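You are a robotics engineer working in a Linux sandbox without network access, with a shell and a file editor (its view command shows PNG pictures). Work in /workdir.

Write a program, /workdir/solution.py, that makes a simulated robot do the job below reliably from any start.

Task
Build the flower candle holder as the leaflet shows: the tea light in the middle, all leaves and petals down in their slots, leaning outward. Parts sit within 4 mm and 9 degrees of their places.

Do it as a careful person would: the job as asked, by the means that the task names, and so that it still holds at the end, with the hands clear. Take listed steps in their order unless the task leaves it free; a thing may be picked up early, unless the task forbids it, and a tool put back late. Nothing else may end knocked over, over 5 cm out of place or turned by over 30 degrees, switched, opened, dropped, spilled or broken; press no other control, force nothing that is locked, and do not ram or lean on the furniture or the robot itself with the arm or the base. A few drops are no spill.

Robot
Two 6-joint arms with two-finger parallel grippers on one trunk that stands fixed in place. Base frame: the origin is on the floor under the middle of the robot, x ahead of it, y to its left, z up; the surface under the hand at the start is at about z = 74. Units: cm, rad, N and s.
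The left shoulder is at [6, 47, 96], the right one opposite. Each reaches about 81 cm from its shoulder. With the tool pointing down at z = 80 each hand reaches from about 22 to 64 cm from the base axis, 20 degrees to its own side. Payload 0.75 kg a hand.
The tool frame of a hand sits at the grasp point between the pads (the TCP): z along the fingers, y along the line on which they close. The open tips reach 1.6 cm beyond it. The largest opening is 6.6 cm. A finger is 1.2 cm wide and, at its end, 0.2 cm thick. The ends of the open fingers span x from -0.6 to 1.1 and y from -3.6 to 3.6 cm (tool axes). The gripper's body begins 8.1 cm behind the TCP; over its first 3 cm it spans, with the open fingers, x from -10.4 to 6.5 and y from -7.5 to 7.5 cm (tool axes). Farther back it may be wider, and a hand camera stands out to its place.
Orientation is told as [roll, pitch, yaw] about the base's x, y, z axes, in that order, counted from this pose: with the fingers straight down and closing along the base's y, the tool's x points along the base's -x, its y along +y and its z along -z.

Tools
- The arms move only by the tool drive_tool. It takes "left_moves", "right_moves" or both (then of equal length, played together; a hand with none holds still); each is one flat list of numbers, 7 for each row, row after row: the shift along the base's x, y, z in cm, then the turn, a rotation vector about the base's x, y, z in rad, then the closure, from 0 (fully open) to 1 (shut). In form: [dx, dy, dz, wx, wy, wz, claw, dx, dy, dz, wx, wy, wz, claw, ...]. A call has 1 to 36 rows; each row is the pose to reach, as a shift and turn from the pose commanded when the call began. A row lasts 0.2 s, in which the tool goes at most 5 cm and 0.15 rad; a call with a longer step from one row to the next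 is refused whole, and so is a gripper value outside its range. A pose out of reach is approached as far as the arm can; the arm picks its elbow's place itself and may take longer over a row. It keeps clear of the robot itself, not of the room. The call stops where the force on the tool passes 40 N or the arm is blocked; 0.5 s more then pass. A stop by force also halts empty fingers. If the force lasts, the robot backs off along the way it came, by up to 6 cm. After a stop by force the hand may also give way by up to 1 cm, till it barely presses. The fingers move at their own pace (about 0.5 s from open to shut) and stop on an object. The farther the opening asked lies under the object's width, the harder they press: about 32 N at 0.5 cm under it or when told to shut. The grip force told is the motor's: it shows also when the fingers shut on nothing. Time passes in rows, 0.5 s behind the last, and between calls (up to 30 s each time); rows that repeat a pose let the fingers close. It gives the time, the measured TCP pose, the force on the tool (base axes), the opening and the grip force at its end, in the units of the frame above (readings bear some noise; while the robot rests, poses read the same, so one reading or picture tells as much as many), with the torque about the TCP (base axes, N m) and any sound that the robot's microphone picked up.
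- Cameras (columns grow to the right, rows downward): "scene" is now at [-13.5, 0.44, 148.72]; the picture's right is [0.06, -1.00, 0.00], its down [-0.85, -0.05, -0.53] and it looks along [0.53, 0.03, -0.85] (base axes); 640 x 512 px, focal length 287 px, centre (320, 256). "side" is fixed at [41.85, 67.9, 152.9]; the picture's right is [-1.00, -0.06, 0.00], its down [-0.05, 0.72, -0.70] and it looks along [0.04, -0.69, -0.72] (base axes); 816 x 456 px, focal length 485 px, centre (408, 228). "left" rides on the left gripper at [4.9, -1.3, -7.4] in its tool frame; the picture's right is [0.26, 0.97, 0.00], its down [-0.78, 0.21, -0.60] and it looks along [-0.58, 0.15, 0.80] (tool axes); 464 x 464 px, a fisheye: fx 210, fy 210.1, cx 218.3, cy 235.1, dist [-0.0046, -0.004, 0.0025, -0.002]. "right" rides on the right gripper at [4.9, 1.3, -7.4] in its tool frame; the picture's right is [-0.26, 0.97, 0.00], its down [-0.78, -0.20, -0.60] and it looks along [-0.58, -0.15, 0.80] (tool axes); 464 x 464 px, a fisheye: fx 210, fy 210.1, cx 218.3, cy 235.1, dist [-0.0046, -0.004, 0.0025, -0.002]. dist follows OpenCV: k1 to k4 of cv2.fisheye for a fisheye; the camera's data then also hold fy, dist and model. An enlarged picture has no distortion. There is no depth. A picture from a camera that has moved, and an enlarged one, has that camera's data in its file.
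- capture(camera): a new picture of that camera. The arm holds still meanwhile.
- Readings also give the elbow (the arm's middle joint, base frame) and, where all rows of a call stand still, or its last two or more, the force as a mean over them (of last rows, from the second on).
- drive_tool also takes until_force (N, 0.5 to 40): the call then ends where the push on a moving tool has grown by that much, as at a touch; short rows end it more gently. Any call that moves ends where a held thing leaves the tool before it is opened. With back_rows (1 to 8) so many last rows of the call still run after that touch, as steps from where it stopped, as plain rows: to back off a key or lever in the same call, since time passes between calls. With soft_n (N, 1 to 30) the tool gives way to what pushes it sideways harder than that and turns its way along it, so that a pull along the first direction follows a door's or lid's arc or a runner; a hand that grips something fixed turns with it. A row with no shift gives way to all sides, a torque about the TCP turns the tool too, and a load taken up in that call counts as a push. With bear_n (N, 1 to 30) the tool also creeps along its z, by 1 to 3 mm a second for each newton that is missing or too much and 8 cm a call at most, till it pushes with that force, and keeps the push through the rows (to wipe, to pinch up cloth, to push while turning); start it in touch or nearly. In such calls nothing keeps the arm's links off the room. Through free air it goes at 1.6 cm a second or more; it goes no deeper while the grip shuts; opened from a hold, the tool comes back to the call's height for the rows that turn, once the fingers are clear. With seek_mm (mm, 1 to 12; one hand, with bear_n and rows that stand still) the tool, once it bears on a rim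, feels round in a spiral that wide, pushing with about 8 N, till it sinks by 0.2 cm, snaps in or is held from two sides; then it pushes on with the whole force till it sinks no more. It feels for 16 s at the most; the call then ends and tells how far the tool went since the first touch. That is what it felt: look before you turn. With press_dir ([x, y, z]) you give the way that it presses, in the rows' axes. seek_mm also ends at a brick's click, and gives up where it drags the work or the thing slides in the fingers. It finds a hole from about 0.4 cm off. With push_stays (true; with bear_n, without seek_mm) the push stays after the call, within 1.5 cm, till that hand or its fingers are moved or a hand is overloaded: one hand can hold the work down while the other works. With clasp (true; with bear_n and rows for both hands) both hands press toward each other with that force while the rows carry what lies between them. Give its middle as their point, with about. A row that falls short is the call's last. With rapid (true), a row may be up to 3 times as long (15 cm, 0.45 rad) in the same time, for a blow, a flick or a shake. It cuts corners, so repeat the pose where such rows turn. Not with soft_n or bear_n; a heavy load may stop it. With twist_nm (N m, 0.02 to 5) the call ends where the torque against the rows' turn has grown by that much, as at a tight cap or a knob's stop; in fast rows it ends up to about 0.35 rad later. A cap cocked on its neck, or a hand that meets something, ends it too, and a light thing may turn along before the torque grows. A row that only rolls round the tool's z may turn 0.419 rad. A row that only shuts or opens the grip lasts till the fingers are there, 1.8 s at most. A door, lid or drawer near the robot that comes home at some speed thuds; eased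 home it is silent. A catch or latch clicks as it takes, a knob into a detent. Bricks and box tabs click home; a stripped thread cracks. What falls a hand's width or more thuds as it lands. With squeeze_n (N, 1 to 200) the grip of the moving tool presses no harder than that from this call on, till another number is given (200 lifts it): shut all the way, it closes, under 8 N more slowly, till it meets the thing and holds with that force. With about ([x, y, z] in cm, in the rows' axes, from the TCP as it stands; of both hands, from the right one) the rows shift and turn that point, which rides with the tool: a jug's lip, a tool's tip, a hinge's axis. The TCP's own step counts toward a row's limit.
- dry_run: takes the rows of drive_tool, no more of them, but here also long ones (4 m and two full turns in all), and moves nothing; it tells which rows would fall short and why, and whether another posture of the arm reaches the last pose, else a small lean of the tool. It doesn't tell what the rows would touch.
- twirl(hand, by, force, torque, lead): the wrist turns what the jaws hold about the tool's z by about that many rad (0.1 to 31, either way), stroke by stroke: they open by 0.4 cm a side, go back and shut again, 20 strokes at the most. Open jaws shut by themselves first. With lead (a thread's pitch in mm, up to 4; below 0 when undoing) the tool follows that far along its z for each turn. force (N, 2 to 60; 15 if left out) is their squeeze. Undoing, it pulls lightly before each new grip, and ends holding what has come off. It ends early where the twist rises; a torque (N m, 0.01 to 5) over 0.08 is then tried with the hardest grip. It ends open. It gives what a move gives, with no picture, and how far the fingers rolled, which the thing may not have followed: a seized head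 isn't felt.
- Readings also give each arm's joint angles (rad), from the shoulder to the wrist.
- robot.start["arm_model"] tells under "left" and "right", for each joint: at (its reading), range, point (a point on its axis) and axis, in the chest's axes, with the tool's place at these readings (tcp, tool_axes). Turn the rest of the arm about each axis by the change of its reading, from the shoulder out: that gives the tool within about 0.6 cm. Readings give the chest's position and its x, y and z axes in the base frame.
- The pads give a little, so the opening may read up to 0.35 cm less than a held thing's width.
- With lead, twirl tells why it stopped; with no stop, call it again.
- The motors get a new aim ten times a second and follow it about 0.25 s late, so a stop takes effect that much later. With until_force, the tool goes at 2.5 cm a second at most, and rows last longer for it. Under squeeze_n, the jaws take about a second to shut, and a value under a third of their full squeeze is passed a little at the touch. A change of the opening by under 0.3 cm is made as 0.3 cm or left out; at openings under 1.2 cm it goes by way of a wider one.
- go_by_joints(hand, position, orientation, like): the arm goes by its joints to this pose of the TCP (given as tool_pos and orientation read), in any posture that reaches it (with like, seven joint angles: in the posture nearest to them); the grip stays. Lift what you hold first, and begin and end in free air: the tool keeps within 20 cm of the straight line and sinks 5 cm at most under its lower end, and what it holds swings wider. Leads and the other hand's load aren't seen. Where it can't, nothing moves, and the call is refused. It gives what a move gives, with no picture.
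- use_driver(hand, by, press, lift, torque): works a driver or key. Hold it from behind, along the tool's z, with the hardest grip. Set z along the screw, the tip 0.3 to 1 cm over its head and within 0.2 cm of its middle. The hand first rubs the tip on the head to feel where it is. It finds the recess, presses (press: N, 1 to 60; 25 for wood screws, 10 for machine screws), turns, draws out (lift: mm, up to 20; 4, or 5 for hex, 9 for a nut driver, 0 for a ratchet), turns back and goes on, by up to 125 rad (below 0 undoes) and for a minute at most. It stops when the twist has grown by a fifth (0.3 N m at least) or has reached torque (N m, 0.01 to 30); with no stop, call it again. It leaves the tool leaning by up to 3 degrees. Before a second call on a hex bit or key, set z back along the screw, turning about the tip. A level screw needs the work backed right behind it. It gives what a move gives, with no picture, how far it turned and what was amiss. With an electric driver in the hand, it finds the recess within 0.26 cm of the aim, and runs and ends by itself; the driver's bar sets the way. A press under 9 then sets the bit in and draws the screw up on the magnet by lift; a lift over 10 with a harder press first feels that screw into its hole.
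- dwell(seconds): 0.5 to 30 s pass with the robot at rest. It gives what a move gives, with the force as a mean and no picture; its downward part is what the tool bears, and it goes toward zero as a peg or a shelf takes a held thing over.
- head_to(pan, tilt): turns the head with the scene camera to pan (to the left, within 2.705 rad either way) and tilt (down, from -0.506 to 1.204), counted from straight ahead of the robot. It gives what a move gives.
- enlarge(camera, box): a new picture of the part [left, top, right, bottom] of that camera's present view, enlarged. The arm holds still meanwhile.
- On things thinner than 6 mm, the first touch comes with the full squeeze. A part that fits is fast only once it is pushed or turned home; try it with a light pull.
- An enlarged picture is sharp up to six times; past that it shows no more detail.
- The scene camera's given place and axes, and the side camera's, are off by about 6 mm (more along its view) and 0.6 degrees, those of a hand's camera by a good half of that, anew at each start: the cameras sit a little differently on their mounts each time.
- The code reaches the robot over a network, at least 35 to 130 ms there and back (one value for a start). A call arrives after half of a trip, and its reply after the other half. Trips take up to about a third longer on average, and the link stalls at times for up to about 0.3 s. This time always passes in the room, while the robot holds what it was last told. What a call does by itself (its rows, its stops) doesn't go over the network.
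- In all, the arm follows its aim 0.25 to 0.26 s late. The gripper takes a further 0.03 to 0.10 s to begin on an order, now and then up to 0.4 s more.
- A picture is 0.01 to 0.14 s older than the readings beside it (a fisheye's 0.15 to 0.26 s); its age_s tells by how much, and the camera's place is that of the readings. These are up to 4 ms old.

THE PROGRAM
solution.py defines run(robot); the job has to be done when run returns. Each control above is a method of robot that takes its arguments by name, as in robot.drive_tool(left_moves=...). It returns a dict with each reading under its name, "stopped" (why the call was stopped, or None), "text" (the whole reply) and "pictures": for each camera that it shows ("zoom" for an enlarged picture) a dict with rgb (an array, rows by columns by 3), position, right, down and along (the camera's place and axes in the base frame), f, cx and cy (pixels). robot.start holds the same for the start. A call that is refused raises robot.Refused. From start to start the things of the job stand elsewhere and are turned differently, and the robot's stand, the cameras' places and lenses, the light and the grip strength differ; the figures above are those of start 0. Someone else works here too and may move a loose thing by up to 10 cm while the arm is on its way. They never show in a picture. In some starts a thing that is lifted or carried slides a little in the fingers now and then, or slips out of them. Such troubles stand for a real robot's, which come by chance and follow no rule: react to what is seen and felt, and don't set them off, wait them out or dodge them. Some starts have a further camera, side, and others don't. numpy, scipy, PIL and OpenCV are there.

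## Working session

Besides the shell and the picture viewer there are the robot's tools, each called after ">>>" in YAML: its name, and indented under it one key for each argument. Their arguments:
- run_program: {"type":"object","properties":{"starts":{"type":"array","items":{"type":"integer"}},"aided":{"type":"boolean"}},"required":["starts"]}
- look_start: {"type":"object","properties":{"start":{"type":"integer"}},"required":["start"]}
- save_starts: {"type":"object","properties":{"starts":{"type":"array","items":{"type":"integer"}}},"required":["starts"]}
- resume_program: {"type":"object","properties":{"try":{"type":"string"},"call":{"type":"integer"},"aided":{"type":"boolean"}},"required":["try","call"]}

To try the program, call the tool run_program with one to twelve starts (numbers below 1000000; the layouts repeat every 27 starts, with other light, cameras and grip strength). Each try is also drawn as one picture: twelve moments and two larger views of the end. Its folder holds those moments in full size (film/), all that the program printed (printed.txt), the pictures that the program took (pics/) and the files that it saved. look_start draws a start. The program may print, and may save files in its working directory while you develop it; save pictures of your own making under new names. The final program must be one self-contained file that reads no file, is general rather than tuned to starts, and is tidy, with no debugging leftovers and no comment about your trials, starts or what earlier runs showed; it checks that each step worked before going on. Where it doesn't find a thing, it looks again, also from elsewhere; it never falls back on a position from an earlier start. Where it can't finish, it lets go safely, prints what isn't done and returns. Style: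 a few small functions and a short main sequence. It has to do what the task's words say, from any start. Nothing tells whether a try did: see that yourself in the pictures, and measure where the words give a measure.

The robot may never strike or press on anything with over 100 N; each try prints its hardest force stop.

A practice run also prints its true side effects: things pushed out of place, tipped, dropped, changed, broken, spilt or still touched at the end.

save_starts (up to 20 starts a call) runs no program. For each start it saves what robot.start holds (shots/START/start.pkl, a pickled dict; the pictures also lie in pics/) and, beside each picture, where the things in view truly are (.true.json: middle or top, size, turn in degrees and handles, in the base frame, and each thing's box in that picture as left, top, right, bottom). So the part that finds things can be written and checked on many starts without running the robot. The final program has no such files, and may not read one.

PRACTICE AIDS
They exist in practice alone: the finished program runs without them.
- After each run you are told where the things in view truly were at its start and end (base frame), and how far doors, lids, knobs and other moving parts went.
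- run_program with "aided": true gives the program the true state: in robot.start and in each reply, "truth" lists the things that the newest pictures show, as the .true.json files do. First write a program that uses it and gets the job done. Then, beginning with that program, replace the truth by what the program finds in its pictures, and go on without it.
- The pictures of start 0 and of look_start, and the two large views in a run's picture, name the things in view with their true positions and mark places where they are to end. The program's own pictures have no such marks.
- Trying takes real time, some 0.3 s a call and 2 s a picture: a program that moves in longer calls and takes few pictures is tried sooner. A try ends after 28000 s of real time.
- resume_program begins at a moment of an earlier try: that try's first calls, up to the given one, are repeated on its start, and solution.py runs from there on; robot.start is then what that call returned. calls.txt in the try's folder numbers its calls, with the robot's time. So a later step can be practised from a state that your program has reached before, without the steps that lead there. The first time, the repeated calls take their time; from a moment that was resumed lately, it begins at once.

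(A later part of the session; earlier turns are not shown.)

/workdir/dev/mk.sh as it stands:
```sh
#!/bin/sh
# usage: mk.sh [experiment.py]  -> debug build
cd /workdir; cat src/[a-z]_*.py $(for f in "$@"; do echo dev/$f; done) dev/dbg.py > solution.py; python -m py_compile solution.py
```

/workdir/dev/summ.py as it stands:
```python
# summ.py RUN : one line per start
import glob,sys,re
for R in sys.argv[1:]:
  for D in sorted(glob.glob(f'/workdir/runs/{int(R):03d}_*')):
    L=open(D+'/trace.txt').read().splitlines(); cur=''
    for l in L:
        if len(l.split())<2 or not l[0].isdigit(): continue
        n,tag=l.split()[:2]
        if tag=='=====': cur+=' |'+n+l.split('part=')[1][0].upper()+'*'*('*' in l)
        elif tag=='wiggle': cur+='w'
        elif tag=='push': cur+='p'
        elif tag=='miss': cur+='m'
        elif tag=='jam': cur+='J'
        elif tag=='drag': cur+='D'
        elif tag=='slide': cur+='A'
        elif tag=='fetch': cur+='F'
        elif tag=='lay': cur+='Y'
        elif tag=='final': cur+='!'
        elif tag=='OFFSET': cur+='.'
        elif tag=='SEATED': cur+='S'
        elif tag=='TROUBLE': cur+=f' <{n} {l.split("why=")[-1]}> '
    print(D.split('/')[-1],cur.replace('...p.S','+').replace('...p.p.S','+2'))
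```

>>> run_program:
  starts: [100,101,102,103,104,105,106,107,108,109,110,111]

```text
start 100: the program ran to its end; ended at 751 s after 534 calls; force stops 0; side effects: none; picture: runs/046_start100/film.png
truly, at the start (base frame, cm): flower base middle [47.5, -2.7, 75.2], turned -109.0 degrees; yellow tea light middle [33.2, 0.3, 74.7], turned -79.0 degrees; clay leaf middle [54.7, 39.6, 77.0], turned -104.0 degrees; clay leaf middle [52.7, 31.8, 77.0], turned -104.0 degrees; clay leaf middle [50.8, 24.1, 77.0], turned -104.0 degrees; clay leaf middle [62.5, 33.5, 77.0], turned -104.0 degrees; clay leaf middle [60.5, 25.7, 77.0], turned -104.0 degrees; clay petal middle [43.6, -18.4, 77.8], turned -98.0 degrees; clay petal middle [42.5, -26.3, 77.9], turned -98.0 degrees; clay petal middle [41.4, -34.3, 77.8], turned -98.0 degrees; clay petal middle [52.0, -23.6, 77.8], turned -98.0 degrees; clay petal middle [50.9, -31.6, 77.8], turned -98.0 degrees; petal stand middle [44.9, -26.7, 74.9], turned -98.0 degrees
truly, at the end (base frame, cm): flower base middle [34.3, 0.4, 75.2], turned -109.0 degrees; yellow tea light middle [34.4, 0.4, 76.4], turned -87.0 degrees; clay leaf middle [30.0, -5.3, 77.6], turned 143.0 degrees; clay leaf middle [27.6, 2.8, 77.6], turned 71.0 degrees; clay leaf middle [41.2, 2.5, 77.6], turned -73.0 degrees; clay leaf middle [34.5, 7.6, 77.6], turned -1.0 degrees; clay leaf middle [38.4, -5.5, 77.6], turned -145.0 degrees; clay petal middle [37.5, 4.6, 78.5], turned -37.0 degrees; clay petal middle [39.3, -1.3, 78.4], turned -109.0 degrees; clay petal middle [34.2, -4.8, 78.5], turned 179.0 degrees; clay petal middle [29.3, -1.1, 78.5], turned 107.0 degrees; clay petal middle [31.4, 4.7, 78.5], turned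 35.0 degrees; petal stand middle [44.8, -26.7, 74.9], turned -99.0 degrees; leaf stand middle [55.0, 31.3, 74.9], turned -103.0 degrees

start 101: the program ran to its end; ended at 720 s after 502 calls; force stops 0; side effects: none; picture: runs/046_start101/film.png
truly, at the start (base frame, cm): flower base middle [46.3, -0.6, 75.2], turned -70.0 degrees; yellow tea light middle [43.6, 18.0, 74.7], turned -120.0 degrees; clay leaf middle [52.2, 37.3, 77.0], turned -91.0 degrees; clay leaf middle [52.1, 29.3, 77.0], turned -91.0 degrees; clay leaf middle [51.9, 21.3, 77.0], turned -91.0 degrees; clay leaf middle [61.1, 33.1, 77.0], turned -91.0 degrees; clay leaf middle [61.0, 25.1, 77.0], turned -91.0 degrees; clay petal middle [51.3, -17.8, 77.8], turned -97.0 degrees; clay petal middle [50.4, -25.7, 77.9], turned -97.0 degrees; clay petal middle [49.5, -33.7, 77.8], turned -97.0 degrees; clay petal middle [59.8, -22.8, 77.8], turned -97.0 degrees; clay petal middle [58.9, -30.7, 77.8], turned -97.0 degrees; petal stand middle [52.8, -26.0, 74.9], turned -97.0 degrees; leaf stand middle [54.3, 29.3, 74.9], turned -91.0 degrees; leaflet middle [76.7, 20.8, 87.3], turned -87.0 degrees
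truly, at the end (base frame, cm): flower base middle [33.8, -0.4, 75.2], turned -68.0 degrees; yellow tea light middle [33.8, -0.4, 76.4], turned -140.0 degrees; clay leaf middle [40.7, -2.2, 77.6], turned -104.0 degrees; clay leaf middle [27.1, -3.0, 77.6], turned 112.0 degrees; clay leaf middle [34.3, -7.5, 77.6], turned -176.0 degrees; clay leaf middle [29.2, 5.2, 77.6], turned 40.0 degrees; clay leaf middle [37.6, 5.7, 77.6], turned -32.0 degrees; clay petal middle [31.0, -4.8, 78.5], turned 148.0 degrees; clay petal middle [33.5, 4.9, 78.5], turned 4.0 degrees; clay petal middle [38.7, 1.6, 78.4], turned -68.0 degrees; clay petal middle [28.7, 0.9, 78.5], turned 76.0 degrees; clay petal middle [37.1, -4.4, 78.5], turned -140.0 degrees; leaf stand middle [54.4, 29.3, 74.9], turned -91.0 degrees; petal stand middle [52.5, -26.1, 74.9], turned -97.0 degrees

start 102: the program ran to its end; ended at 705 s after 504 calls; force stops 0; side effects: none; picture: runs/046_start102/film.png
truly, at the start (base frame, cm): flower base middle [46.8, -1.6, 75.2], turned -110.0 degrees; yellow tea light middle [46.2, 11.1, 74.7], turned -105.0 degrees; clay leaf middle [51.4, 39.3, 77.0], turned -108.0 degrees; clay leaf middle [49.0, 31.7, 77.0], turned -108.0 degrees; clay leaf middle [46.5, 24.1, 77.0], turned -108.0 degrees; clay leaf middle [58.8, 32.7, 77.0], turned -108.0 degrees; clay leaf middle [56.3, 25.1, 77.0], turned -108.0 degrees; clay petal middle [37.6, -26.5, 77.8], turned -55.0 degrees; clay petal middle [42.2, -33.1, 77.9], turned -55.0 degrees; clay petal middle [46.8, -39.6, 77.8], turned -55.0 degrees; clay petal middle [47.2, -24.6, 77.8], turned -55.0 degrees; clay petal middle [51.8, -31.2, 77.8], turned -55.0 degrees; petal stand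 middle [44.1, -31.7, 74.9], turned -55.0 degrees; leaf stand middle [51.1, 31.0, 74.9], turned -108.0 degrees
truly, at the end (base frame, cm): flower base middle [34.4, 0.2, 75.2], turned -113.0 degrees; yellow tea light middle [34.5, 0.1, 76.4], turned -120.0 degrees; clay leaf middle [29.8, -5.2, 77.6], turned 139.0 degrees; clay leaf middle [35.1, 7.3, 77.6], turned -5.0 degrees; clay leaf middle [41.4, 1.8, 77.6], turned -77.0 degrees; clay leaf middle [27.8, 3.0, 77.6], turned 67.0 degrees; clay leaf middle [38.1, -6.0, 77.6], turned -149.0 degrees; clay petal middle [29.3, -1.0, 78.5], turned 103.0 degrees; clay petal middle [34.0, -5.0, 78.5], turned 175.0 degrees; clay petal middle [39.3, -1.9, 78.4], turned -113.0 degrees; clay petal middle [31.8, 4.7, 78.5], turned 31.0 degrees; clay petal middle [37.9, 4.1, 78.5], turned -41.0 degrees; petal stand middle [44.1, -31.8, 74.9], turned -55.0 degrees; leaf stand middle [51.0, 30.9, 74.9], turned -108.0 degrees

start 103: the program ran to its end; ended at 839 s after 559 calls; force stops 0; side effects: none; picture: runs/046_start103/film.png
truly, at the start (base frame, cm): flower base middle [50.5, -3.5, 75.2], turned -72.0 degrees; yellow tea light middle [33.6, 0.7, 74.7], turned -83.0 degrees; clay leaf middle [41.9, 36.2, 77.0], turned -109.0 degrees; clay leaf middle [39.3, 28.6, 77.0], turned -109.0 degrees; clay leaf middle [36.7, 21.0, 77.0], turned -109.0 degrees; clay leaf middle [49.1, 29.5, 77.0], turned -109.0 degrees; clay leaf middle [46.5, 21.9, 77.0], turned -109.0 degrees; clay petal middle [53.7, -19.4, 77.8], turned -59.0 degrees; clay petal middle [57.8, -26.2, 77.9], turned -59.0 degrees; clay petal middle [61.9, -33.1, 77.8], turned -59.0 degrees; clay petal middle [63.5, -18.2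, 77.8], turned -59.0 degrees; clay petal middle [67.6, -25.1, 77.8], turned -59.0 degrees; leaf stand middle [41.4, 27.9, 74.9], turned -109.0 degrees; petal stand middle [59.8, -25.0, 74.9], turned -59.0 degrees
truly, at the end (base frame, cm): flower base middle [34.7, -1.0, 75.2], turned -69.0 degrees; yellow tea light middle [34.7, -1.0, 76.4], turned -79.0 degrees; clay leaf middle [30.2, 4.6, 77.6], turned 39.0 degrees; clay leaf middle [38.6, 5.0, 77.6], turned -33.0 degrees; clay leaf middle [35.0, -8.2, 77.6], turned -177.0 degrees; clay leaf middle [28.0, -3.6, 77.6], turned 111.0 degrees; clay leaf middle [41.6, -2.9, 77.6], turned -105.0 degrees; clay petal middle [31.8, -5.4, 78.5], turned 147.0 degrees; clay petal middle [29.6, 0.4, 78.5], turned 75.0 degrees; clay petal middle [37.9, -5.1, 78.5], turned -141.0 degrees; clay petal middle [34.4, 4.2, 78.5], turned 3.0 degrees; clay petal middle [39.6, 0.9, 78.4], turned -69.0 degrees; leaf stand middle [41.7, 28.0, 74.9], turned -108.0 degrees; petal stand middle [59.9, -25.2, 74.9], turned -60.0 degrees

start 104: the program ran to its end; ended at 795 s after 548 calls; force stops 0; side effects: none; picture: runs/046_start104/film.png
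truly, at the start (base frame, cm): flower base middle [53.2, 0.0, 75.2], turned -43.0 degrees; yellow tea light middle [36.1, -0.9, 74.7], turned -97.0 degrees; clay leaf middle [35.3, 34.9, 77.0], turned -67.0 degrees; clay leaf middle [38.5, 27.6, 77.0], turned -67.0 degrees; clay leaf middle [41.7, 20.3, 77.0], turned -67.0 degrees; clay leaf middle [45.2, 34.8, 77.0], turned -67.0 degrees; clay leaf middle [48.3, 27.5, 77.0], turned -67.0 degrees; clay petal middle [50.7, -18.5, 77.8], turned -88.0 degrees; clay petal middle [51.0, -26.5, 77.9], turned -88.0 degrees; clay petal middle [51.3, -34.5, 77.8], turned -88.0 degrees; clay petal middle [59.8, -22.1, 77.8], turned -88.0 degrees; clay petal middle [60.1, -30.1, 77.8], turned -88.0 degrees; leaf stand middle [40.5, 28.5, 74.9], turned -67.0 degrees
truly, at the end (base frame, cm): flower base middle [34.6, -0.1, 75.2], turned -43.0 degrees; yellow tea light middle [34.6, -0.2, 76.4], turned -107.0 degrees; clay leaf middle [35.6, 7.0, 77.6], turned -7.0 degrees; clay leaf middle [29.7, -5.3, 77.6], turned 137.0 degrees; clay leaf middle [41.7, 1.1, 77.6], turned -80.0 degrees; clay leaf middle [28.1, 2.9, 77.6], turned 65.0 degrees; clay leaf middle [38.0, -6.4, 77.6], turned -151.0 degrees; clay petal middle [32.1, 4.5, 78.5], turned 29.0 degrees; clay petal middle [38.2, 3.7, 78.4], turned -43.0 degrees; clay petal middle [39.3, -2.4, 78.5], turned -115.0 degrees; clay petal middle [33.9, -5.3, 78.5], turned 172.0 degrees; clay petal middle [29.5, -1.1, 78.5], turned 101.0 degrees; leaf stand middle [41.0, 28.1, 74.9], turned -66.0 degrees; petal stand middle [53.1, -26.4, 74.9], turned -88.0 degrees

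start 105: the program ran to its end; ended at 895 s after 592 calls; force stops 0; side effects: none; picture: runs/046_start105/film.png
truly, at the start (base frame, cm): flower base middle [48.3, -0.7, 75.2], turned -113.0 degrees; yellow tea light middle [32.4, 4.6, 74.7], turned -92.0 degrees; clay leaf middle [36.4, 35.1, 77.0], turned -50.0 degrees; clay leaf middle [41.5, 28.9, 77.0], turned -50.0 degrees; clay leaf middle [46.6, 22.8, 77.0], turned -50.0 degrees; clay leaf middle [45.9, 37.7, 77.0], turned -50.0 degrees; clay leaf middle [51.0, 31.6, 77.0], turned -50.0 degrees; clay petal middle [63.5, -19.1, 77.8], turned -105.0 degrees; clay petal middle [61.5, -26.9, 77.9], turned -105.0 degrees; clay petal middle [59.4, -34.6, 77.8], turned -105.0 degrees; clay petal middle [71.2, -25.3, 77.8], turned -105.0 degrees; clay petal middle [69.2, -33.0, 77.8], turned -105.0 degrees; leaf stand middle [43.2, 30.3, 74.9], turned -50.0 degrees
truly, at the end (base frame, cm): flower base middle [34.5, 0.1, 75.2], turned -115.0 degrees; yellow tea light middle [34.5, 0.1, 76.4], turned -125.0 degrees; clay leaf middle [38.0, -6.2, 77.6], turned -151.0 degrees; clay leaf middle [29.6, -5.1, 77.6], turned 137.0 degrees; clay leaf middle [41.5, 1.5, 77.6], turned -79.0 degrees; clay leaf middle [35.3, 7.2, 77.6], turned -7.0 degrees; clay leaf middle [28.0, 3.1, 77.6], turned 65.0 degrees; clay petal middle [39.3, -2.1, 78.4], turned -115.0 degrees; clay petal middle [33.9, -5.1, 78.5], turned 173.0 degrees; clay petal middle [29.3, -0.9, 78.5], turned 101.0 degrees; clay petal middle [31.9, 4.7, 78.5], turned 29.0 degrees; clay petal middle [38.1, 4.0, 78.5], turned -43.0 degrees; leaf stand middle [43.9, 30.2, 74.9], turned -51.0 degrees; petal stand middle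 [63.7, -27.6, 74.9], turned -106.0 degrees; leaflet middle [75.0, 36.4, 87.3], turned -109.0 degrees
Setback: the tea light is not where it was

start 106: the program ran to its end; ended at 802 s after 546 calls; force stops 0; side effects: none; picture: runs/046_start106/film.png
truly, at the start (base frame, cm): flower base middle [51.6, 1.5, 75.2], turned -97.0 degrees; yellow tea light middle [36.5, 6.9, 74.7], turned -103.0 degrees; clay leaf middle [56.7, 36.9, 77.0], turned -106.0 degrees; clay leaf middle [54.5, 29.2, 77.0], turned -106.0 degrees; clay leaf middle [52.3, 21.5, 77.0], turned -106.0 degrees; clay leaf middle [64.2, 30.6, 77.0], turned -106.0 degrees; clay leaf middle [62.1, 22.9, 77.0], turned -106.0 degrees; clay petal middle [53.6, -18.6, 77.8], turned -70.0 degrees; clay petal middle [56.3, -26.1, 77.9], turned -70.0 degrees; clay petal middle [59.1, -33.6, 77.8], turned -70.0 degrees; clay petal middle [63.4, -19.3, 77.8], turned -70.0 degrees; clay petal middle [66.2, -26.8, 77.8], turned -70.0 degrees; petal stand middle [58.6, -25.3, 74.9], turned -70.0 degrees; leaf stand middle [56.6, 28.6, 74.9], turned -106.0 degrees
truly, at the end (base frame, cm): flower base middle [33.8, -0.5, 75.2], turned -94.0 degrees; yellow tea light middle [33.9, -0.5, 76.4], turned -115.0 degrees; clay leaf middle [32.1, 6.5, 77.6], turned 14.0 degrees; clay leaf middle [31.1, -7.1, 77.6], turned 158.0 degrees; clay leaf middle [39.9, 3.3, 77.6], turned -58.0 degrees; clay leaf middle [26.7, 0.0, 77.6], turned 86.0 degrees; clay leaf middle [39.3, -5.1, 77.6], turned -130.0 degrees; clay petal middle [35.1, -5.6, 78.5], turned -166.0 degrees; clay petal middle [35.8, 4.4, 78.5], turned -22.0 degrees; clay petal middle [29.4, -3.3, 78.5], turned 122.0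 degrees; clay petal middle [29.8, 2.9, 78.5], turned 50.0 degrees; clay petal middle [39.1, -0.9, 78.5], turned -94.0 degrees; leaf stand middle [56.8, 28.6, 74.9], turned -105.0 degrees; petal stand middle [58.1, -25.4, 74.9], turned -71.0 degrees

start 107: the program ran to its end; ended at 741 s after 500 calls; force stops 0; side effects: none; picture: runs/046_start107/film.png
truly, at the start (base frame, cm): flower base middle [48.9, 0.5, 75.2], turned -117.0 degrees; yellow tea light middle [38.2, 14.8, 74.7], turned -98.0 degrees; clay leaf middle [55.7, 37.1, 77.0], turned -89.0 degrees; clay leaf middle [55.8, 29.1, 77.0], turned -89.0 degrees; clay leaf middle [55.9, 21.1, 77.0], turned -89.0 degrees; clay leaf middle [64.7, 33.2, 77.0], turned -89.0 degrees; clay leaf middle [64.8, 25.2, 77.0], turned -89.0 degrees; clay petal middle [45.7, -15.4, 77.8], turned -67.0 degrees; clay petal middle [48.9, -22.7, 77.9], turned -67.0 degrees; clay petal middle [52.1, -30.1, 77.8], turned -67.0 degrees; clay petal middle [55.6, -15.5, 77.8], turned -67.0 degrees; clay petal middle [58.7, -22.8, 77.8], turned -67.0 degrees; petal stand middle [51.1, -21.8, 74.9], turned -67.0 degrees; leaf stand middle [58.0, 29.1, 74.9], turned -89.0 degrees
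truly, at the end (base frame, cm): flower base middle [33.4, -0.9, 75.2], turned -122.0 degrees; yellow tea light middle [33.5, -0.9, 76.4], turned -114.0 degrees; clay leaf middle [27.4, 2.9, 77.6], turned 58.0 degrees; clay leaf middle [27.9, -5.5, 77.6], turned 130.0 degrees; clay leaf middle [40.6, -0.4, 77.6], turned -86.0 degrees; clay leaf middle [35.2, 6.0, 77.6], turned -14.0 degrees; clay leaf middle [36.1, -7.5, 77.6], turned -158.0 degrees; clay petal middle [31.5, 4.0, 78.5], turned 22.0 degrees; clay petal middle [37.5, 2.5, 78.5], turned -50.0 degrees; clay petal middle [37.9, -3.7, 78.4], turned -122.0 degrees; clay petal middle [32.1, -6.0, 78.5], turned 166.0 degrees; clay petal middle [28.2, -1.2, 78.5], turned 94.0 degrees; leaf stand middle [57.6, 29.0, 74.9], turned -90.0 degrees; petal stand middle [50.9, -21.8, 74.9], turned -67.0 degrees

start 108: the program ran to its end; ended at 762 s after 536 calls; force stops 0; side effects: none; picture: runs/046_start108/film.png
truly, at the start (base frame, cm): flower base middle [50.5, -2.2, 75.2], turned -96.0 degrees; yellow tea light middle [36.7, -0.3, 74.7], turned -90.0 degrees; clay leaf middle [44.1, 34.0, 77.0], turned -89.0 degrees; clay leaf middle [44.3, 26.0, 77.0], turned -89.0 degrees; clay leaf middle [44.5, 18.1, 77.0], turned -89.0 degrees; clay leaf middle [53.2, 30.3, 77.0], turned -89.0 degrees; clay leaf middle [53.4, 22.3, 77.0], turned -89.0 degrees; clay petal middle [59.5, -15.8, 77.8], turned -117.0 degrees; clay petal middle [55.9, -22.9, 77.9], turned -117.0 degrees; clay petal middle [52.3, -30.1, 77.8], turned -117.0 degrees; clay petal middle [65.8, -23.4, 77.8], turned -117.0 degrees; clay petal middle [62.2, -30.5, 77.8], turned -117.0 degrees; leaf stand middle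 [46.5, 26.1, 74.9], turned -89.0 degrees; petal stand middle [58.0, -24.0, 74.9], turned -117.0 degrees
truly, at the end (base frame, cm): flower base middle [33.5, -1.4, 75.2], turned -94.0 degrees; yellow tea light middle [33.5, -1.4, 76.4], turned -98.0 degrees; clay leaf middle [31.8, 5.6, 77.6], turned 14.0 degrees; clay leaf middle [30.8, -8.0, 77.6], turned 158.0 degrees; clay leaf middle [39.6, 2.4, 77.6], turned -58.0 degrees; clay leaf middle [26.4, -0.8, 77.6], turned 86.0 degrees; clay leaf middle [39.0, -6.0, 77.6], turned -130.0 degrees; clay petal middle [35.5, 3.5, 78.5], turned -22.0 degrees; clay petal middle [38.8, -1.7, 78.4], turned -94.0 degrees; clay petal middle [29.1, -4.1, 78.5], turned 122.0 degrees; clay petal middle [29.5, 2.0, 78.5], turned 50.0 degrees; clay petal middle [34.8, -6.5, 78.5], turned -166.0 degrees; leaf stand middle [46.5, 26.0, 74.9], turned -89.0 degrees; petal stand middle [57.6, -24.0, 74.9], turned -117.0 degrees

start 109: the program ran to its end; ended at 819 s after 563 calls; force stops 0; side effects: none; picture: runs/046_start109/film.png
truly, at the start (base frame, cm): flower base middle [52.8, 2.5, 75.2], turned -89.0 degrees; yellow tea light middle [40.3, 4.6, 74.7], turned -90.0 degrees; clay leaf middle [54.3, 33.2, 77.0], turned -81.0 degrees; clay leaf middle [55.5, 25.3, 77.0], turned -81.0 degrees; clay leaf middle [56.7, 17.4, 77.0], turned -81.0 degrees; clay leaf middle [63.8, 30.6, 77.0], turned -81.0 degrees; clay leaf middle [65.0, 22.7, 77.0], turned -81.0 degrees; clay petal middle [45.3, -8.6, 77.8], turned -100.0 degrees; clay petal middle [43.9, -16.5, 77.9], turned -100.0 degrees; clay petal middle [42.5, -24.4, 77.8], turned -100.0 degrees; clay petal middle [53.4, -14.1, 77.8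], turned -100.0 degrees; clay petal middle [52.1, -22.0, 77.8], turned -100.0 degrees; petal stand middle [46.2, -16.9, 74.9], turned -100.0 degrees; leaf stand middle [57.7, 25.6, 74.9], turned -81.0 degrees
truly, at the end (base frame, cm): flower base middle [33.3, 0.0, 75.2], turned -84.0 degrees; yellow tea light middle [33.4, -0.1, 76.4], turned -87.0 degrees; clay leaf middle [26.2, -0.8, 77.6], turned 96.0 degrees; clay leaf middle [31.9, -7.1, 77.6], turned 168.0 degrees; clay leaf middle [38.6, 4.8, 77.6], turned -48.0 degrees; clay leaf middle [30.4, 6.5, 77.6], turned 24.0 degrees; clay leaf middle [39.5, -3.6, 77.6], turned -120.0 degrees; clay petal middle [28.8, 2.5, 78.5], turned 60.0 degrees; clay petal middle [34.4, 5.1, 78.5], turned -12.0 degrees; clay petal middle [38.5, 0.5, 78.4], turned -84.0 degrees; clay petal middle [35.5, -4.8, 78.5], turned -156.0 degrees; clay petal middle [29.4, -3.6, 78.5], turned 132.0 degrees; leaf stand middle [57.9, 25.7, 74.9], turned -82.0 degrees; petal stand middle [46.3, -16.8, 74.9], turned -99.0 degrees
Setback: the tea light is not where it was

start 110: the program ran to its end; ended at 732 s after 499 calls; force stops 0; side effects: none; picture: runs/046_start110/film.png
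truly, at the start (base frame, cm): flower base middle [48.2, -3.1, 75.2], turned -61.0 degrees; yellow tea light middle [51.2, 13.2, 74.7], turned -68.0 degrees; clay leaf middle [46.7, 36.4, 77.0], turned -98.0 degrees; clay leaf middle [45.5, 28.5, 77.0], turned -98.0 degrees; clay leaf middle [44.4, 20.6, 77.0], turned -98.0 degrees; clay leaf middle [55.0, 31.2, 77.0], turned -98.0 degrees; clay leaf middle [53.9, 23.2, 77.0], turned -98.0 degrees; clay petal middle [46.6, -18.0, 77.8], turned -80.0 degrees; clay petal middle [47.9, -25.9, 77.9], turned -80.0 degrees; clay petal middle [49.3, -33.8, 77.8], turned -80.0 degrees; clay petal middle [56.1, -20.4, 77.8], turned -80.0 degrees; clay petal middle [57.5, -28.3, 77.8], turned -80.0 degrees; leaf stand middle [47.7, 28.2, 74.9], turned -98.0 degrees; petal stand middle [50.2, -25.5, 74.9], turned -80.0 degrees
truly, at the end (base frame, cm): flower base middle [33.0, -2.8, 75.2], turned -66.0 degrees; yellow tea light middle [33.0, -2.9, 76.4], turned -95.0 degrees; clay leaf middle [28.2, 2.4, 77.6], turned 42.0 degrees; clay leaf middle [40.0, -4.3, 77.6], turned -102.0 degrees; clay leaf middle [33.8, -10.0, 77.6], turned -174.0 degrees; clay leaf middle [36.6, 3.4, 77.6], turned -30.0 degrees; clay leaf middle [26.5, -5.8, 77.6], turned 114.0 degrees; clay petal middle [27.9, -1.8, 78.5], turned 78.0 degrees; clay petal middle [32.4, 2.4, 78.5], turned 6.0 degrees; clay petal middle [37.8, -0.7, 78.4], turned -66.0 degrees; clay petal middle [30.4, -7.4, 78.5], turned 150.0 degrees; clay petal middle [36.6, -6.7, 78.5], turned -138.0 degrees; leaf stand middle [47.7, 28.0, 74.9], turned -98.0 degrees; petal stand middle [50.0, -25.6, 74.9], turned -81.0 degrees; leaflet middle [74.1, 39.9, 87.3], turned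 -77.0 degrees

start 111: the program ran to its end; ended at 765 s after 525 calls; force stops 0; side effects: none; picture: runs/046_start111/film.png
truly, at the start (base frame, cm): flower base middle [48.8, -1.0, 75.2], turned -85.0 degrees; yellow tea light middle [38.8, 14.0, 74.7], turned -107.0 degrees; clay leaf middle [52.0, 40.8, 77.0], turned -118.0 degrees; clay leaf middle [48.2, 33.8, 77.0], turned -118.0 degrees; clay leaf middle [44.4, 26.7, 77.0], turned -118.0 degrees; clay leaf middle [58.0, 33.0, 77.0], turned -118.0 degrees; clay leaf middle [54.3, 26.0, 77.0], turned -118.0 degrees; clay petal middle [61.5, -14.2, 77.8], turned -127.0 degrees; clay petal middle [56.6, -20.5, 77.9], turned -127.0 degrees; clay petal middle [51.7, -26.9, 77.8], turned -127.0 degrees; clay petal middle [66.2, -22.8, 77.8], turned -127.0 degrees; clay petal middle [61.3, -29.2, 77.8], turned -127.0 degrees; leaf stand middle [50.2, 32.7, 74.9], turned -118.0 degrees
truly, at the end (base frame, cm): flower base middle [33.6, -1.5, 75.2], turned -84.0 degrees; yellow tea light middle [33.7, -1.5, 76.4], turned -121.0 degrees; clay leaf middle [39.8, -5.1, 77.6], turned -120.0 degrees; clay leaf middle [32.1, -8.5, 77.6], turned 168.0 degrees; clay leaf middle [30.7, 5.1, 77.6], turned 24.0 degrees; clay leaf middle [26.5, -2.2, 77.6], turned 96.0 degrees; clay leaf middle [39.0, 3.3, 77.6], turned -48.0 degrees; clay petal middle [35.8, -6.3, 78.5], turned -156.0 degrees; clay petal middle [34.7, 3.6, 78.5], turned -12.0 degrees; clay petal middle [29.7, -5.0, 78.5], turned 132.0 degrees; clay petal middle [38.8, -0.9, 78.4], turned -84.0 degrees; clay petal middle [29.1, 1.2, 78.5], turned 60.0 degrees; leaf stand middle [50.2, 32.9, 74.9], turned -118.0 degrees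; petal stand middle [58.2, -22.0, 74.9], turned -128.0 degrees
Setback: right arm cannot reach [ 61.5 -14.   80.9]
```

```bash
cd /workdir; ls runs/046_start111 runs/046_start111/film; cat runs/046_start111/printed.txt; head -c 1500 runs/046_start111/calls.txt
```

```text
runs/046_start111:
calls.txt
film
film.png
pics
printed.txt
solution.py

runs/046_start111/film:
00_0s.png
01_29s.png
02_71s.png
03_94s.png
04_134s.png
05_169s.png
06_241s.png
07_303s.png
08_424s.png
09_531s.png
10_694s.png
11_765s.png
Setback: right arm cannot reach [ 61.5 -14.   80.9]
1 1.2 s head_to
2 2.6 s go_by_joints
3 3.8 s drive_tool
4 3.9 s enlarge
5 8.0 s drive_tool
6 8.8 s go_by_joints
7 11.2 s go_by_joints
8 12.4 s drive_tool
9 12.5 s enlarge
10 16.4 s drive_tool
11 17.3 s go_by_joints
12 18.9 s drive_tool
13 19.7 s go_by_joints
14 21.3 s drive_tool
15 22.1 s go_by_joints
16 22.2 s enlarge
17 23.7 s drive_tool
18 28.8 s drive_tool
19 30.6 s drive_tool
20 30.7 s enlarge
21 33.2 s drive_tool
22 33.3 s enlarge
23 35.0 s drive_tool
24 36.9 s drive_tool
25 39.1 s drive_tool
26 41.3 s drive_tool
27 43.7 s drive_tool
28 46.1 s drive_tool
29 48.5 s drive_tool
30 51.0 s drive_tool
31 53.4 s drive_tool
32 55.8 s drive_tool
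33 58.0 s drive_tool
34 60.2 s drive_tool
35 65.5 s drive_tool
36 66.3 s go_by_joints
37 68.0 s drive_tool
38 68.8 s go_by_joints
39 68.9 s enlarge
40 70.6 s drive_tool
41 74.4 s drive_tool
42 76.6 s drive_tool
43 76.7 s enlarge
44 79.4 s drive_tool
45 81.8 s drive_tool
46 83.5 s drive_tool
47 85.5 s drive_tool
48 85.6 s enlarge
49 87.7 s drive_tool
50 87.8 s enlarge
51 89.9 s drive_tool
52 90.0 s enlarge
53 91.7 s drive_tool
54 91.8 s enlarge
55 93.9 s drive_tool
56 96.5 s drive_tool
57 99.0 s drive_tool
58 101.4 s drive_tool
59 103.4 s drive_tool
60 103.5 s enlarge
61 105.9 s drive_tool
62 106.0 s enlarge
63 106.1 s enlarge
64 108.0 s drive_tool
65 108.1 s enlarge
66 108.2 s enlarge
67 110.6 s drive_tool
68 110.7 s enlarge
69 110.8 s enlarge
70 112.7 s drive_tool
71 114.5 s drive_tool
72 114.6 s enlarge
73 114.8 s enlarge
74 116.9 s dr
```

View /workdir/runs/046_start111/film.png

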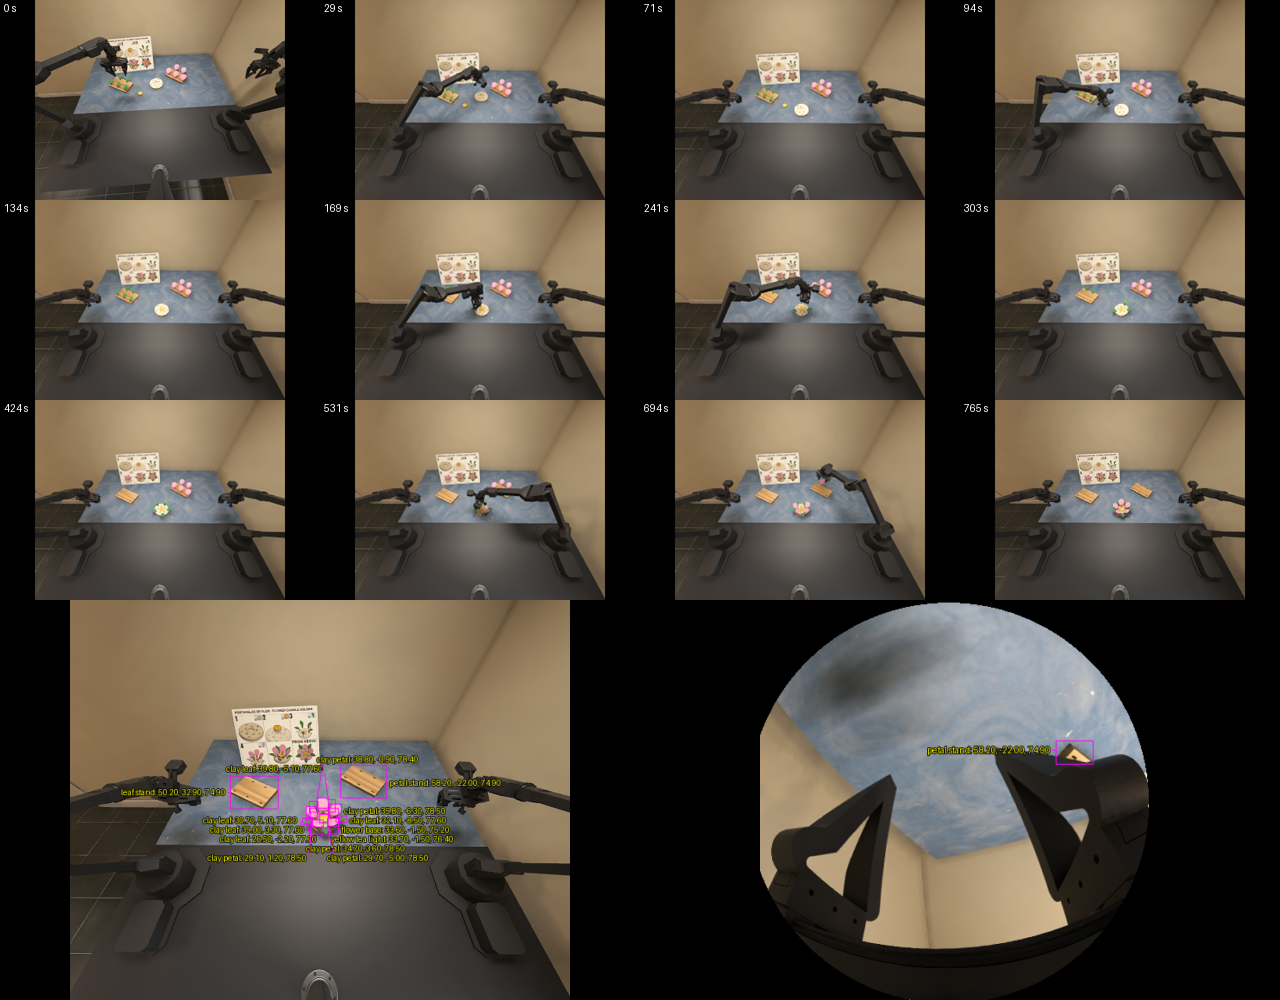

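```bash
cd /workdir; for r in 26 27 28 29 30 31 32 33 38 39 40 41 42 43 44; do python dev/summ.py $r 2>/dev/null | cut -c1-420; done
```

```text
026_start0 
027_start5 
028_start0  |12LFY <35 left arm stopped: stopped in row 7 (left hand): the held thing left the tool; the commanded pose is now the measured one>  |40LF <52 the fingers have missed the leaf>  |57LF <72 the leaf has shifted in the fingers>  |77LFY <103 left arm stopped: stopped in row 5 (left hand): the held thing left the tool; the commanded pose is now the measured one>  |108PFY
029_start0  |12LF <29 the leaf has shifted in the fingers>  |34LFY <60 left arm stopped: stopped in row 7 (left hand): the held thing left the tool; the commanded pose is now the measured one> 
030_start0  |11LFY |70LFY |132LFY |181LFY
031_start10  |20T*D+ |80L+ |120L+ |160L+ |202L+ |246L...w.p.S |290P+ |332P+ |376PJ+2 |423P+ |463P+!!!
031_start2  |20T*D...m..p.S |88L...w.p.S |134L+ |178L+ |224L...m..p.S |273L+ |317P...m..m..p.S |373P+ |413P <431 right arm stopped: stopped in row 8 (right hand): the held thing left the tool; the comman>  |442P*FY |473P*+ |512P <527 right arm stopped: stopped in row 13 (right hand): the held thing left the tool; the comma>  <546 no petal at [44. -9.]>  <565 no petal at [44. -9.]>  <584 no petal at [44. -9.]>  <603 n
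031_start3  |20T*D...m..p.S |86L <101 left arm stopped: stopped in row 25 (left hand): the held thing left the tool; the command>  |111L*FY |143L*+ |182L+ |224L+ |266L+ |310L+ |350P+ |391P+ |435P+ |477P...w.p.S |525P+!!!
031_start9  |20T*D...m..w.m..p.p.p.pS <108 left arm stopped: stopped in row 30 (left hand): the force on the tool passed its limit at>  |114L+ |158L+ |200L+ |242L+ |282L...w.p.S |326P+ |366P+ |412P+ |452P...w.p.S |498P+!!!
032_start12  |20T*D+ |80L+ |120L...w.p.S |166L. <190 injected slip>  |200L*+ |243L <263 injected slip>  |272L*FY |299L*+ |339L <355 injected slip>  |364L*FY |391L*FY |423L*+ |465P <480 right arm stopped: stopped in row 5 (right hand): the held thing left the tool; the comman>  |490P*FY |516P*+2 |564PJ <586 injected slip>  |595P*F <607 right arm stopped: stopped in row 8 (right hand): the held thing left the tool; the
032_start13  |20T*D...w.p.S |84L <100 injected slip>  |109L*FY |134L* <152 the base is not in view> ...m..p.S |191L <207 injected slip>  |216L*FY |242L* <262 the base is not in view> + |294L. <318 injected slip>  |328L*...w.p.S |373L+ |415L+ |457P <475 injected slip>  |484P* <500 the fingers have missed the petal>  |510P* <520 right arm cannot reach [ 45.1 -10.   76.4]>  |530P* <538 right arm cannot reach [ 44.9 -10.
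032_start14  |20T*D <40 the base is not in view> DD...m..w.p.S |135L+ |175L <195 injected slip>  |204L*FY |238L*...m..p.S |288L+ |329L+ |369L+ |411P <432 injected slip>  |442P*F <448 the petal is not where it was>  |458P* <464 the petal is out of reach>  |474P* <480 the petal is out of reach>  |490P* <496 the petal is out of reach>  |506P* <512 the petal is out of reach>  |522P* <528 the petal is out of reach>  |538P
032_start15  |20T*D...w.p.S |86L...w.p.S |132L <148 injected slip>  |169L*+ |218L* <218 the leaf is out of reach>  |228L*FY |260L*FY |292L* <309 injected slip>  |319L* <319 the leaf is out of reach>  |329L*FY |358L*FY |388L*...w.p.S |431L <447 injected slip>  |456L* <456 the leaf is out of reach>  |466L*FY |494L*+ |533L+ |577P <596 injected slip>  |606P*FY |635P*+ |674P <694 injected slip>  |703P*FY |732P*+ |771P+ |8
033_start13  |20T*D <40 the base is not clearly seen> D+ |95L <112 injected slip>  |121L*+ |164L <183 injected slip>  |192L*F <207 the fingers have missed the leaf>  |217L*F <225 left arm stopped: stopped in row 7 (left hand): the force on the tool passed its limit at >  |235L*FY |264L*FY |293L*...w.p.S |337L <355 injected slip>  |365L*FY |395L*+ |434L+ |475L+ |514P <531 injected slip>  |540P*FY |567P*+ |607P. <630 i
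033_start14  |20T*D...m..p.S |96L...w.p.S |141L <159 injected slip>  |169L*+ |208L+ |251L...w.p.S |296L...w.p.S |341P <359 injected slip>  |369P*...w.p.S |412P+ |451P <468 injected slip>  |477P*F <487 right arm stopped: stopped in row 4 (right hand): the force on the tool passed its limit a>  |497P*FY |529P*+ |569P <584 injected slip>  |593P*FY |625P*...w.p.S |669P <685 injected slip>  |696P*F <702 the petal is not w
038_start16  |20T*D+ |89L...w.p.S |134L+ |173L+ |212L+ |251L...w.p.S |294P...m..w.p.S |344P+ |383P...m..w.p.S |435P+ |476P...w.p.S!!!
038_start17  |20T* <33 left arm stopped: stopped in row 11 (left hand): the held thing left the tool; the command>  |58T*F <64 the tea light is not where it was>  |89T*F <95 the tea light is not where it was>  <112 no tea light is in view>  <128 no tea light is in view>  <144 no tea light is in view>  <160 no tea light is in view>  <176 no tea light is in view>  <192 no tea light is in view>  <208 no tea light is in 
038_start18  |20T*D...w.p.S |90L+ |132L+ |175L+ |218L+ |257L+ |300P+ |341P+ |384P...w.p.S |431P...m..p.S |481P+!!!
038_start19  |20T*D+ |84L+ |125L+ |168L+ |207L+ |248L+ |287P...w.p.S |330P+ |369P+ |410P...w.p.S |455P...m..p.S!!!
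038_start20  |20T*D...w.p.S |88L+ |127L+ |166L+ |205L+ |244L+ |285P+ |326P+ |365P...m..p.S |411P+ |450P...m..w.m..w.p.S!!!
038_start21  |20T*D...m..m..m..p.S |105L...w.p.S |148L+ |191L+ |230L+ |271L+ |310P...w.p.S |355P...m..p.S |403P...m..w.p.S |455PJ+ |496P...m..p.S!!!
038_start22  |20T*D <61 left arm stopped: stopped in row 18 (left hand): the held thing left the tool; the command>  |71T*+ |113L+ |156L+ |197L+ |241L+ |280L...m..m..p.S |333P+ |376P+ |419P <437 right arm stopped: stopped in row 10 (right hand): the held thing left the tool; the comma>  |455P*F <463 the petal is not where it was>  <486 no petal at [ 67. -29.]>  <519 no petal at [ 67. -29.]>  <552 no petal at [ 67. -2
038_start23  |20T*D...w.p.S |92L+ |135L...w.p.S |180L...w.p.S |225L+ |265L...w.p.S |310P+ |351P...w.p.S |396P+ |435P+ |474P+!!!
039_start17  |20T*D...m..w.p.S
040_start17  |20T*F <35 left arm stopped: stopped in row 5 (left hand): the held thing left the tool; the commande>  |46T* <53 the tea light is not where it was>  |63T* <70 the tea light is not where it was>  |91T* <98 the tea light is not where it was>  |119T* <126 the tea light is not where it was>  |147T* <154 the tea light is not where it was>  |175T*D <219 left arm cannot reach [32.7  0.4 84.5]>  <225 left arm s
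041_start1  |20T*...w.m <51 left arm cannot reach [53.   2.8 79.7]> Y |80T*...w.p.SDS <157 enough> 
041_start13  |20T* <35 left arm cannot reach [47.8  0.9 80.7]> ...m..w.p.SDS <106 enough> 
041_start14  |20T*...m..p.SDS <99 enough> 
041_start16  |20T* <37 left arm cannot reach [55.  -0.3 81.4]> Y |67T*...m..w.pS <106 left arm cannot reach [55.  -0.1 78.6]> DS <145 enough> 
042_start1  |20T*Y |58T*...m..w.p.SDS <138 enough> 
042_start13  |20T*+DS <88 enough> 
042_start15  |20T*.. <41 left arm cannot reach [51.6 -4.3 78.4]> ...w.m <64 left arm cannot reach [52.4 -4.4 79.9]> Y |92T* <103 the fingers have missed the tea light>  |113T*...m..w.m <153 left arm cannot reach [52.2 -4.2 79.9]> Y |181T* <192 left arm stopped: stopped in row 7 (left hand): the held thing left the tool; the commande>  |203T*...m..w.m..p.SDS <291 enough> 
042_start16  |20T*Y |59T* <70 left arm stopped: stopped in row 4 (left hand): the held thing left the tool; the commande>  |81T*Y |117T*...w.m <148 left arm cannot reach [55.2 -0.  80.1]> Y |177T* <184 the tea light is not where it was>  |194T*...w.p.SDS <271 enough> 
042_start23  |20T*...w.p.SDS <92 enough> 
042_start25  |20T*...w.m <51 left arm cannot reach [51.9  1.6 79.8]> Y |81T*...w.p.SDS <155 enough> 
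042_start4  |20T*+ <72 the fingers have missed the tea light>  <84 left arm cannot reach [53.6 -2.2 78.3]> DS <121 enough> 
042_start8  |20T*+DS <88 enough> 
043_start1 AD |68T*...m..w.p.S <121 enough> 
043_start13 AD |67T*...m..w.p.S <116 enough> 
043_start14 AD |70T*...w.p.S <112 enough> 
043_start15 D |44T*...w.p.S <90 enough> 
043_start17 AD |73T*...w.p.S <117 enough> 
043_start19 AD |67T*...w.p.S <113 enough> 
043_start24 AD |68T*...m..p.S <113 enough> 
044_start22  |20P*FY |52P*FY |85P*FY |116P* <131 the fingers have missed the petal>  |141P*FY |172P*...m..p.S!!!
```

```bash
cd /workdir; sh dev/mk.sh; wc -l solution.py
```

```text
1540 solution.py
```

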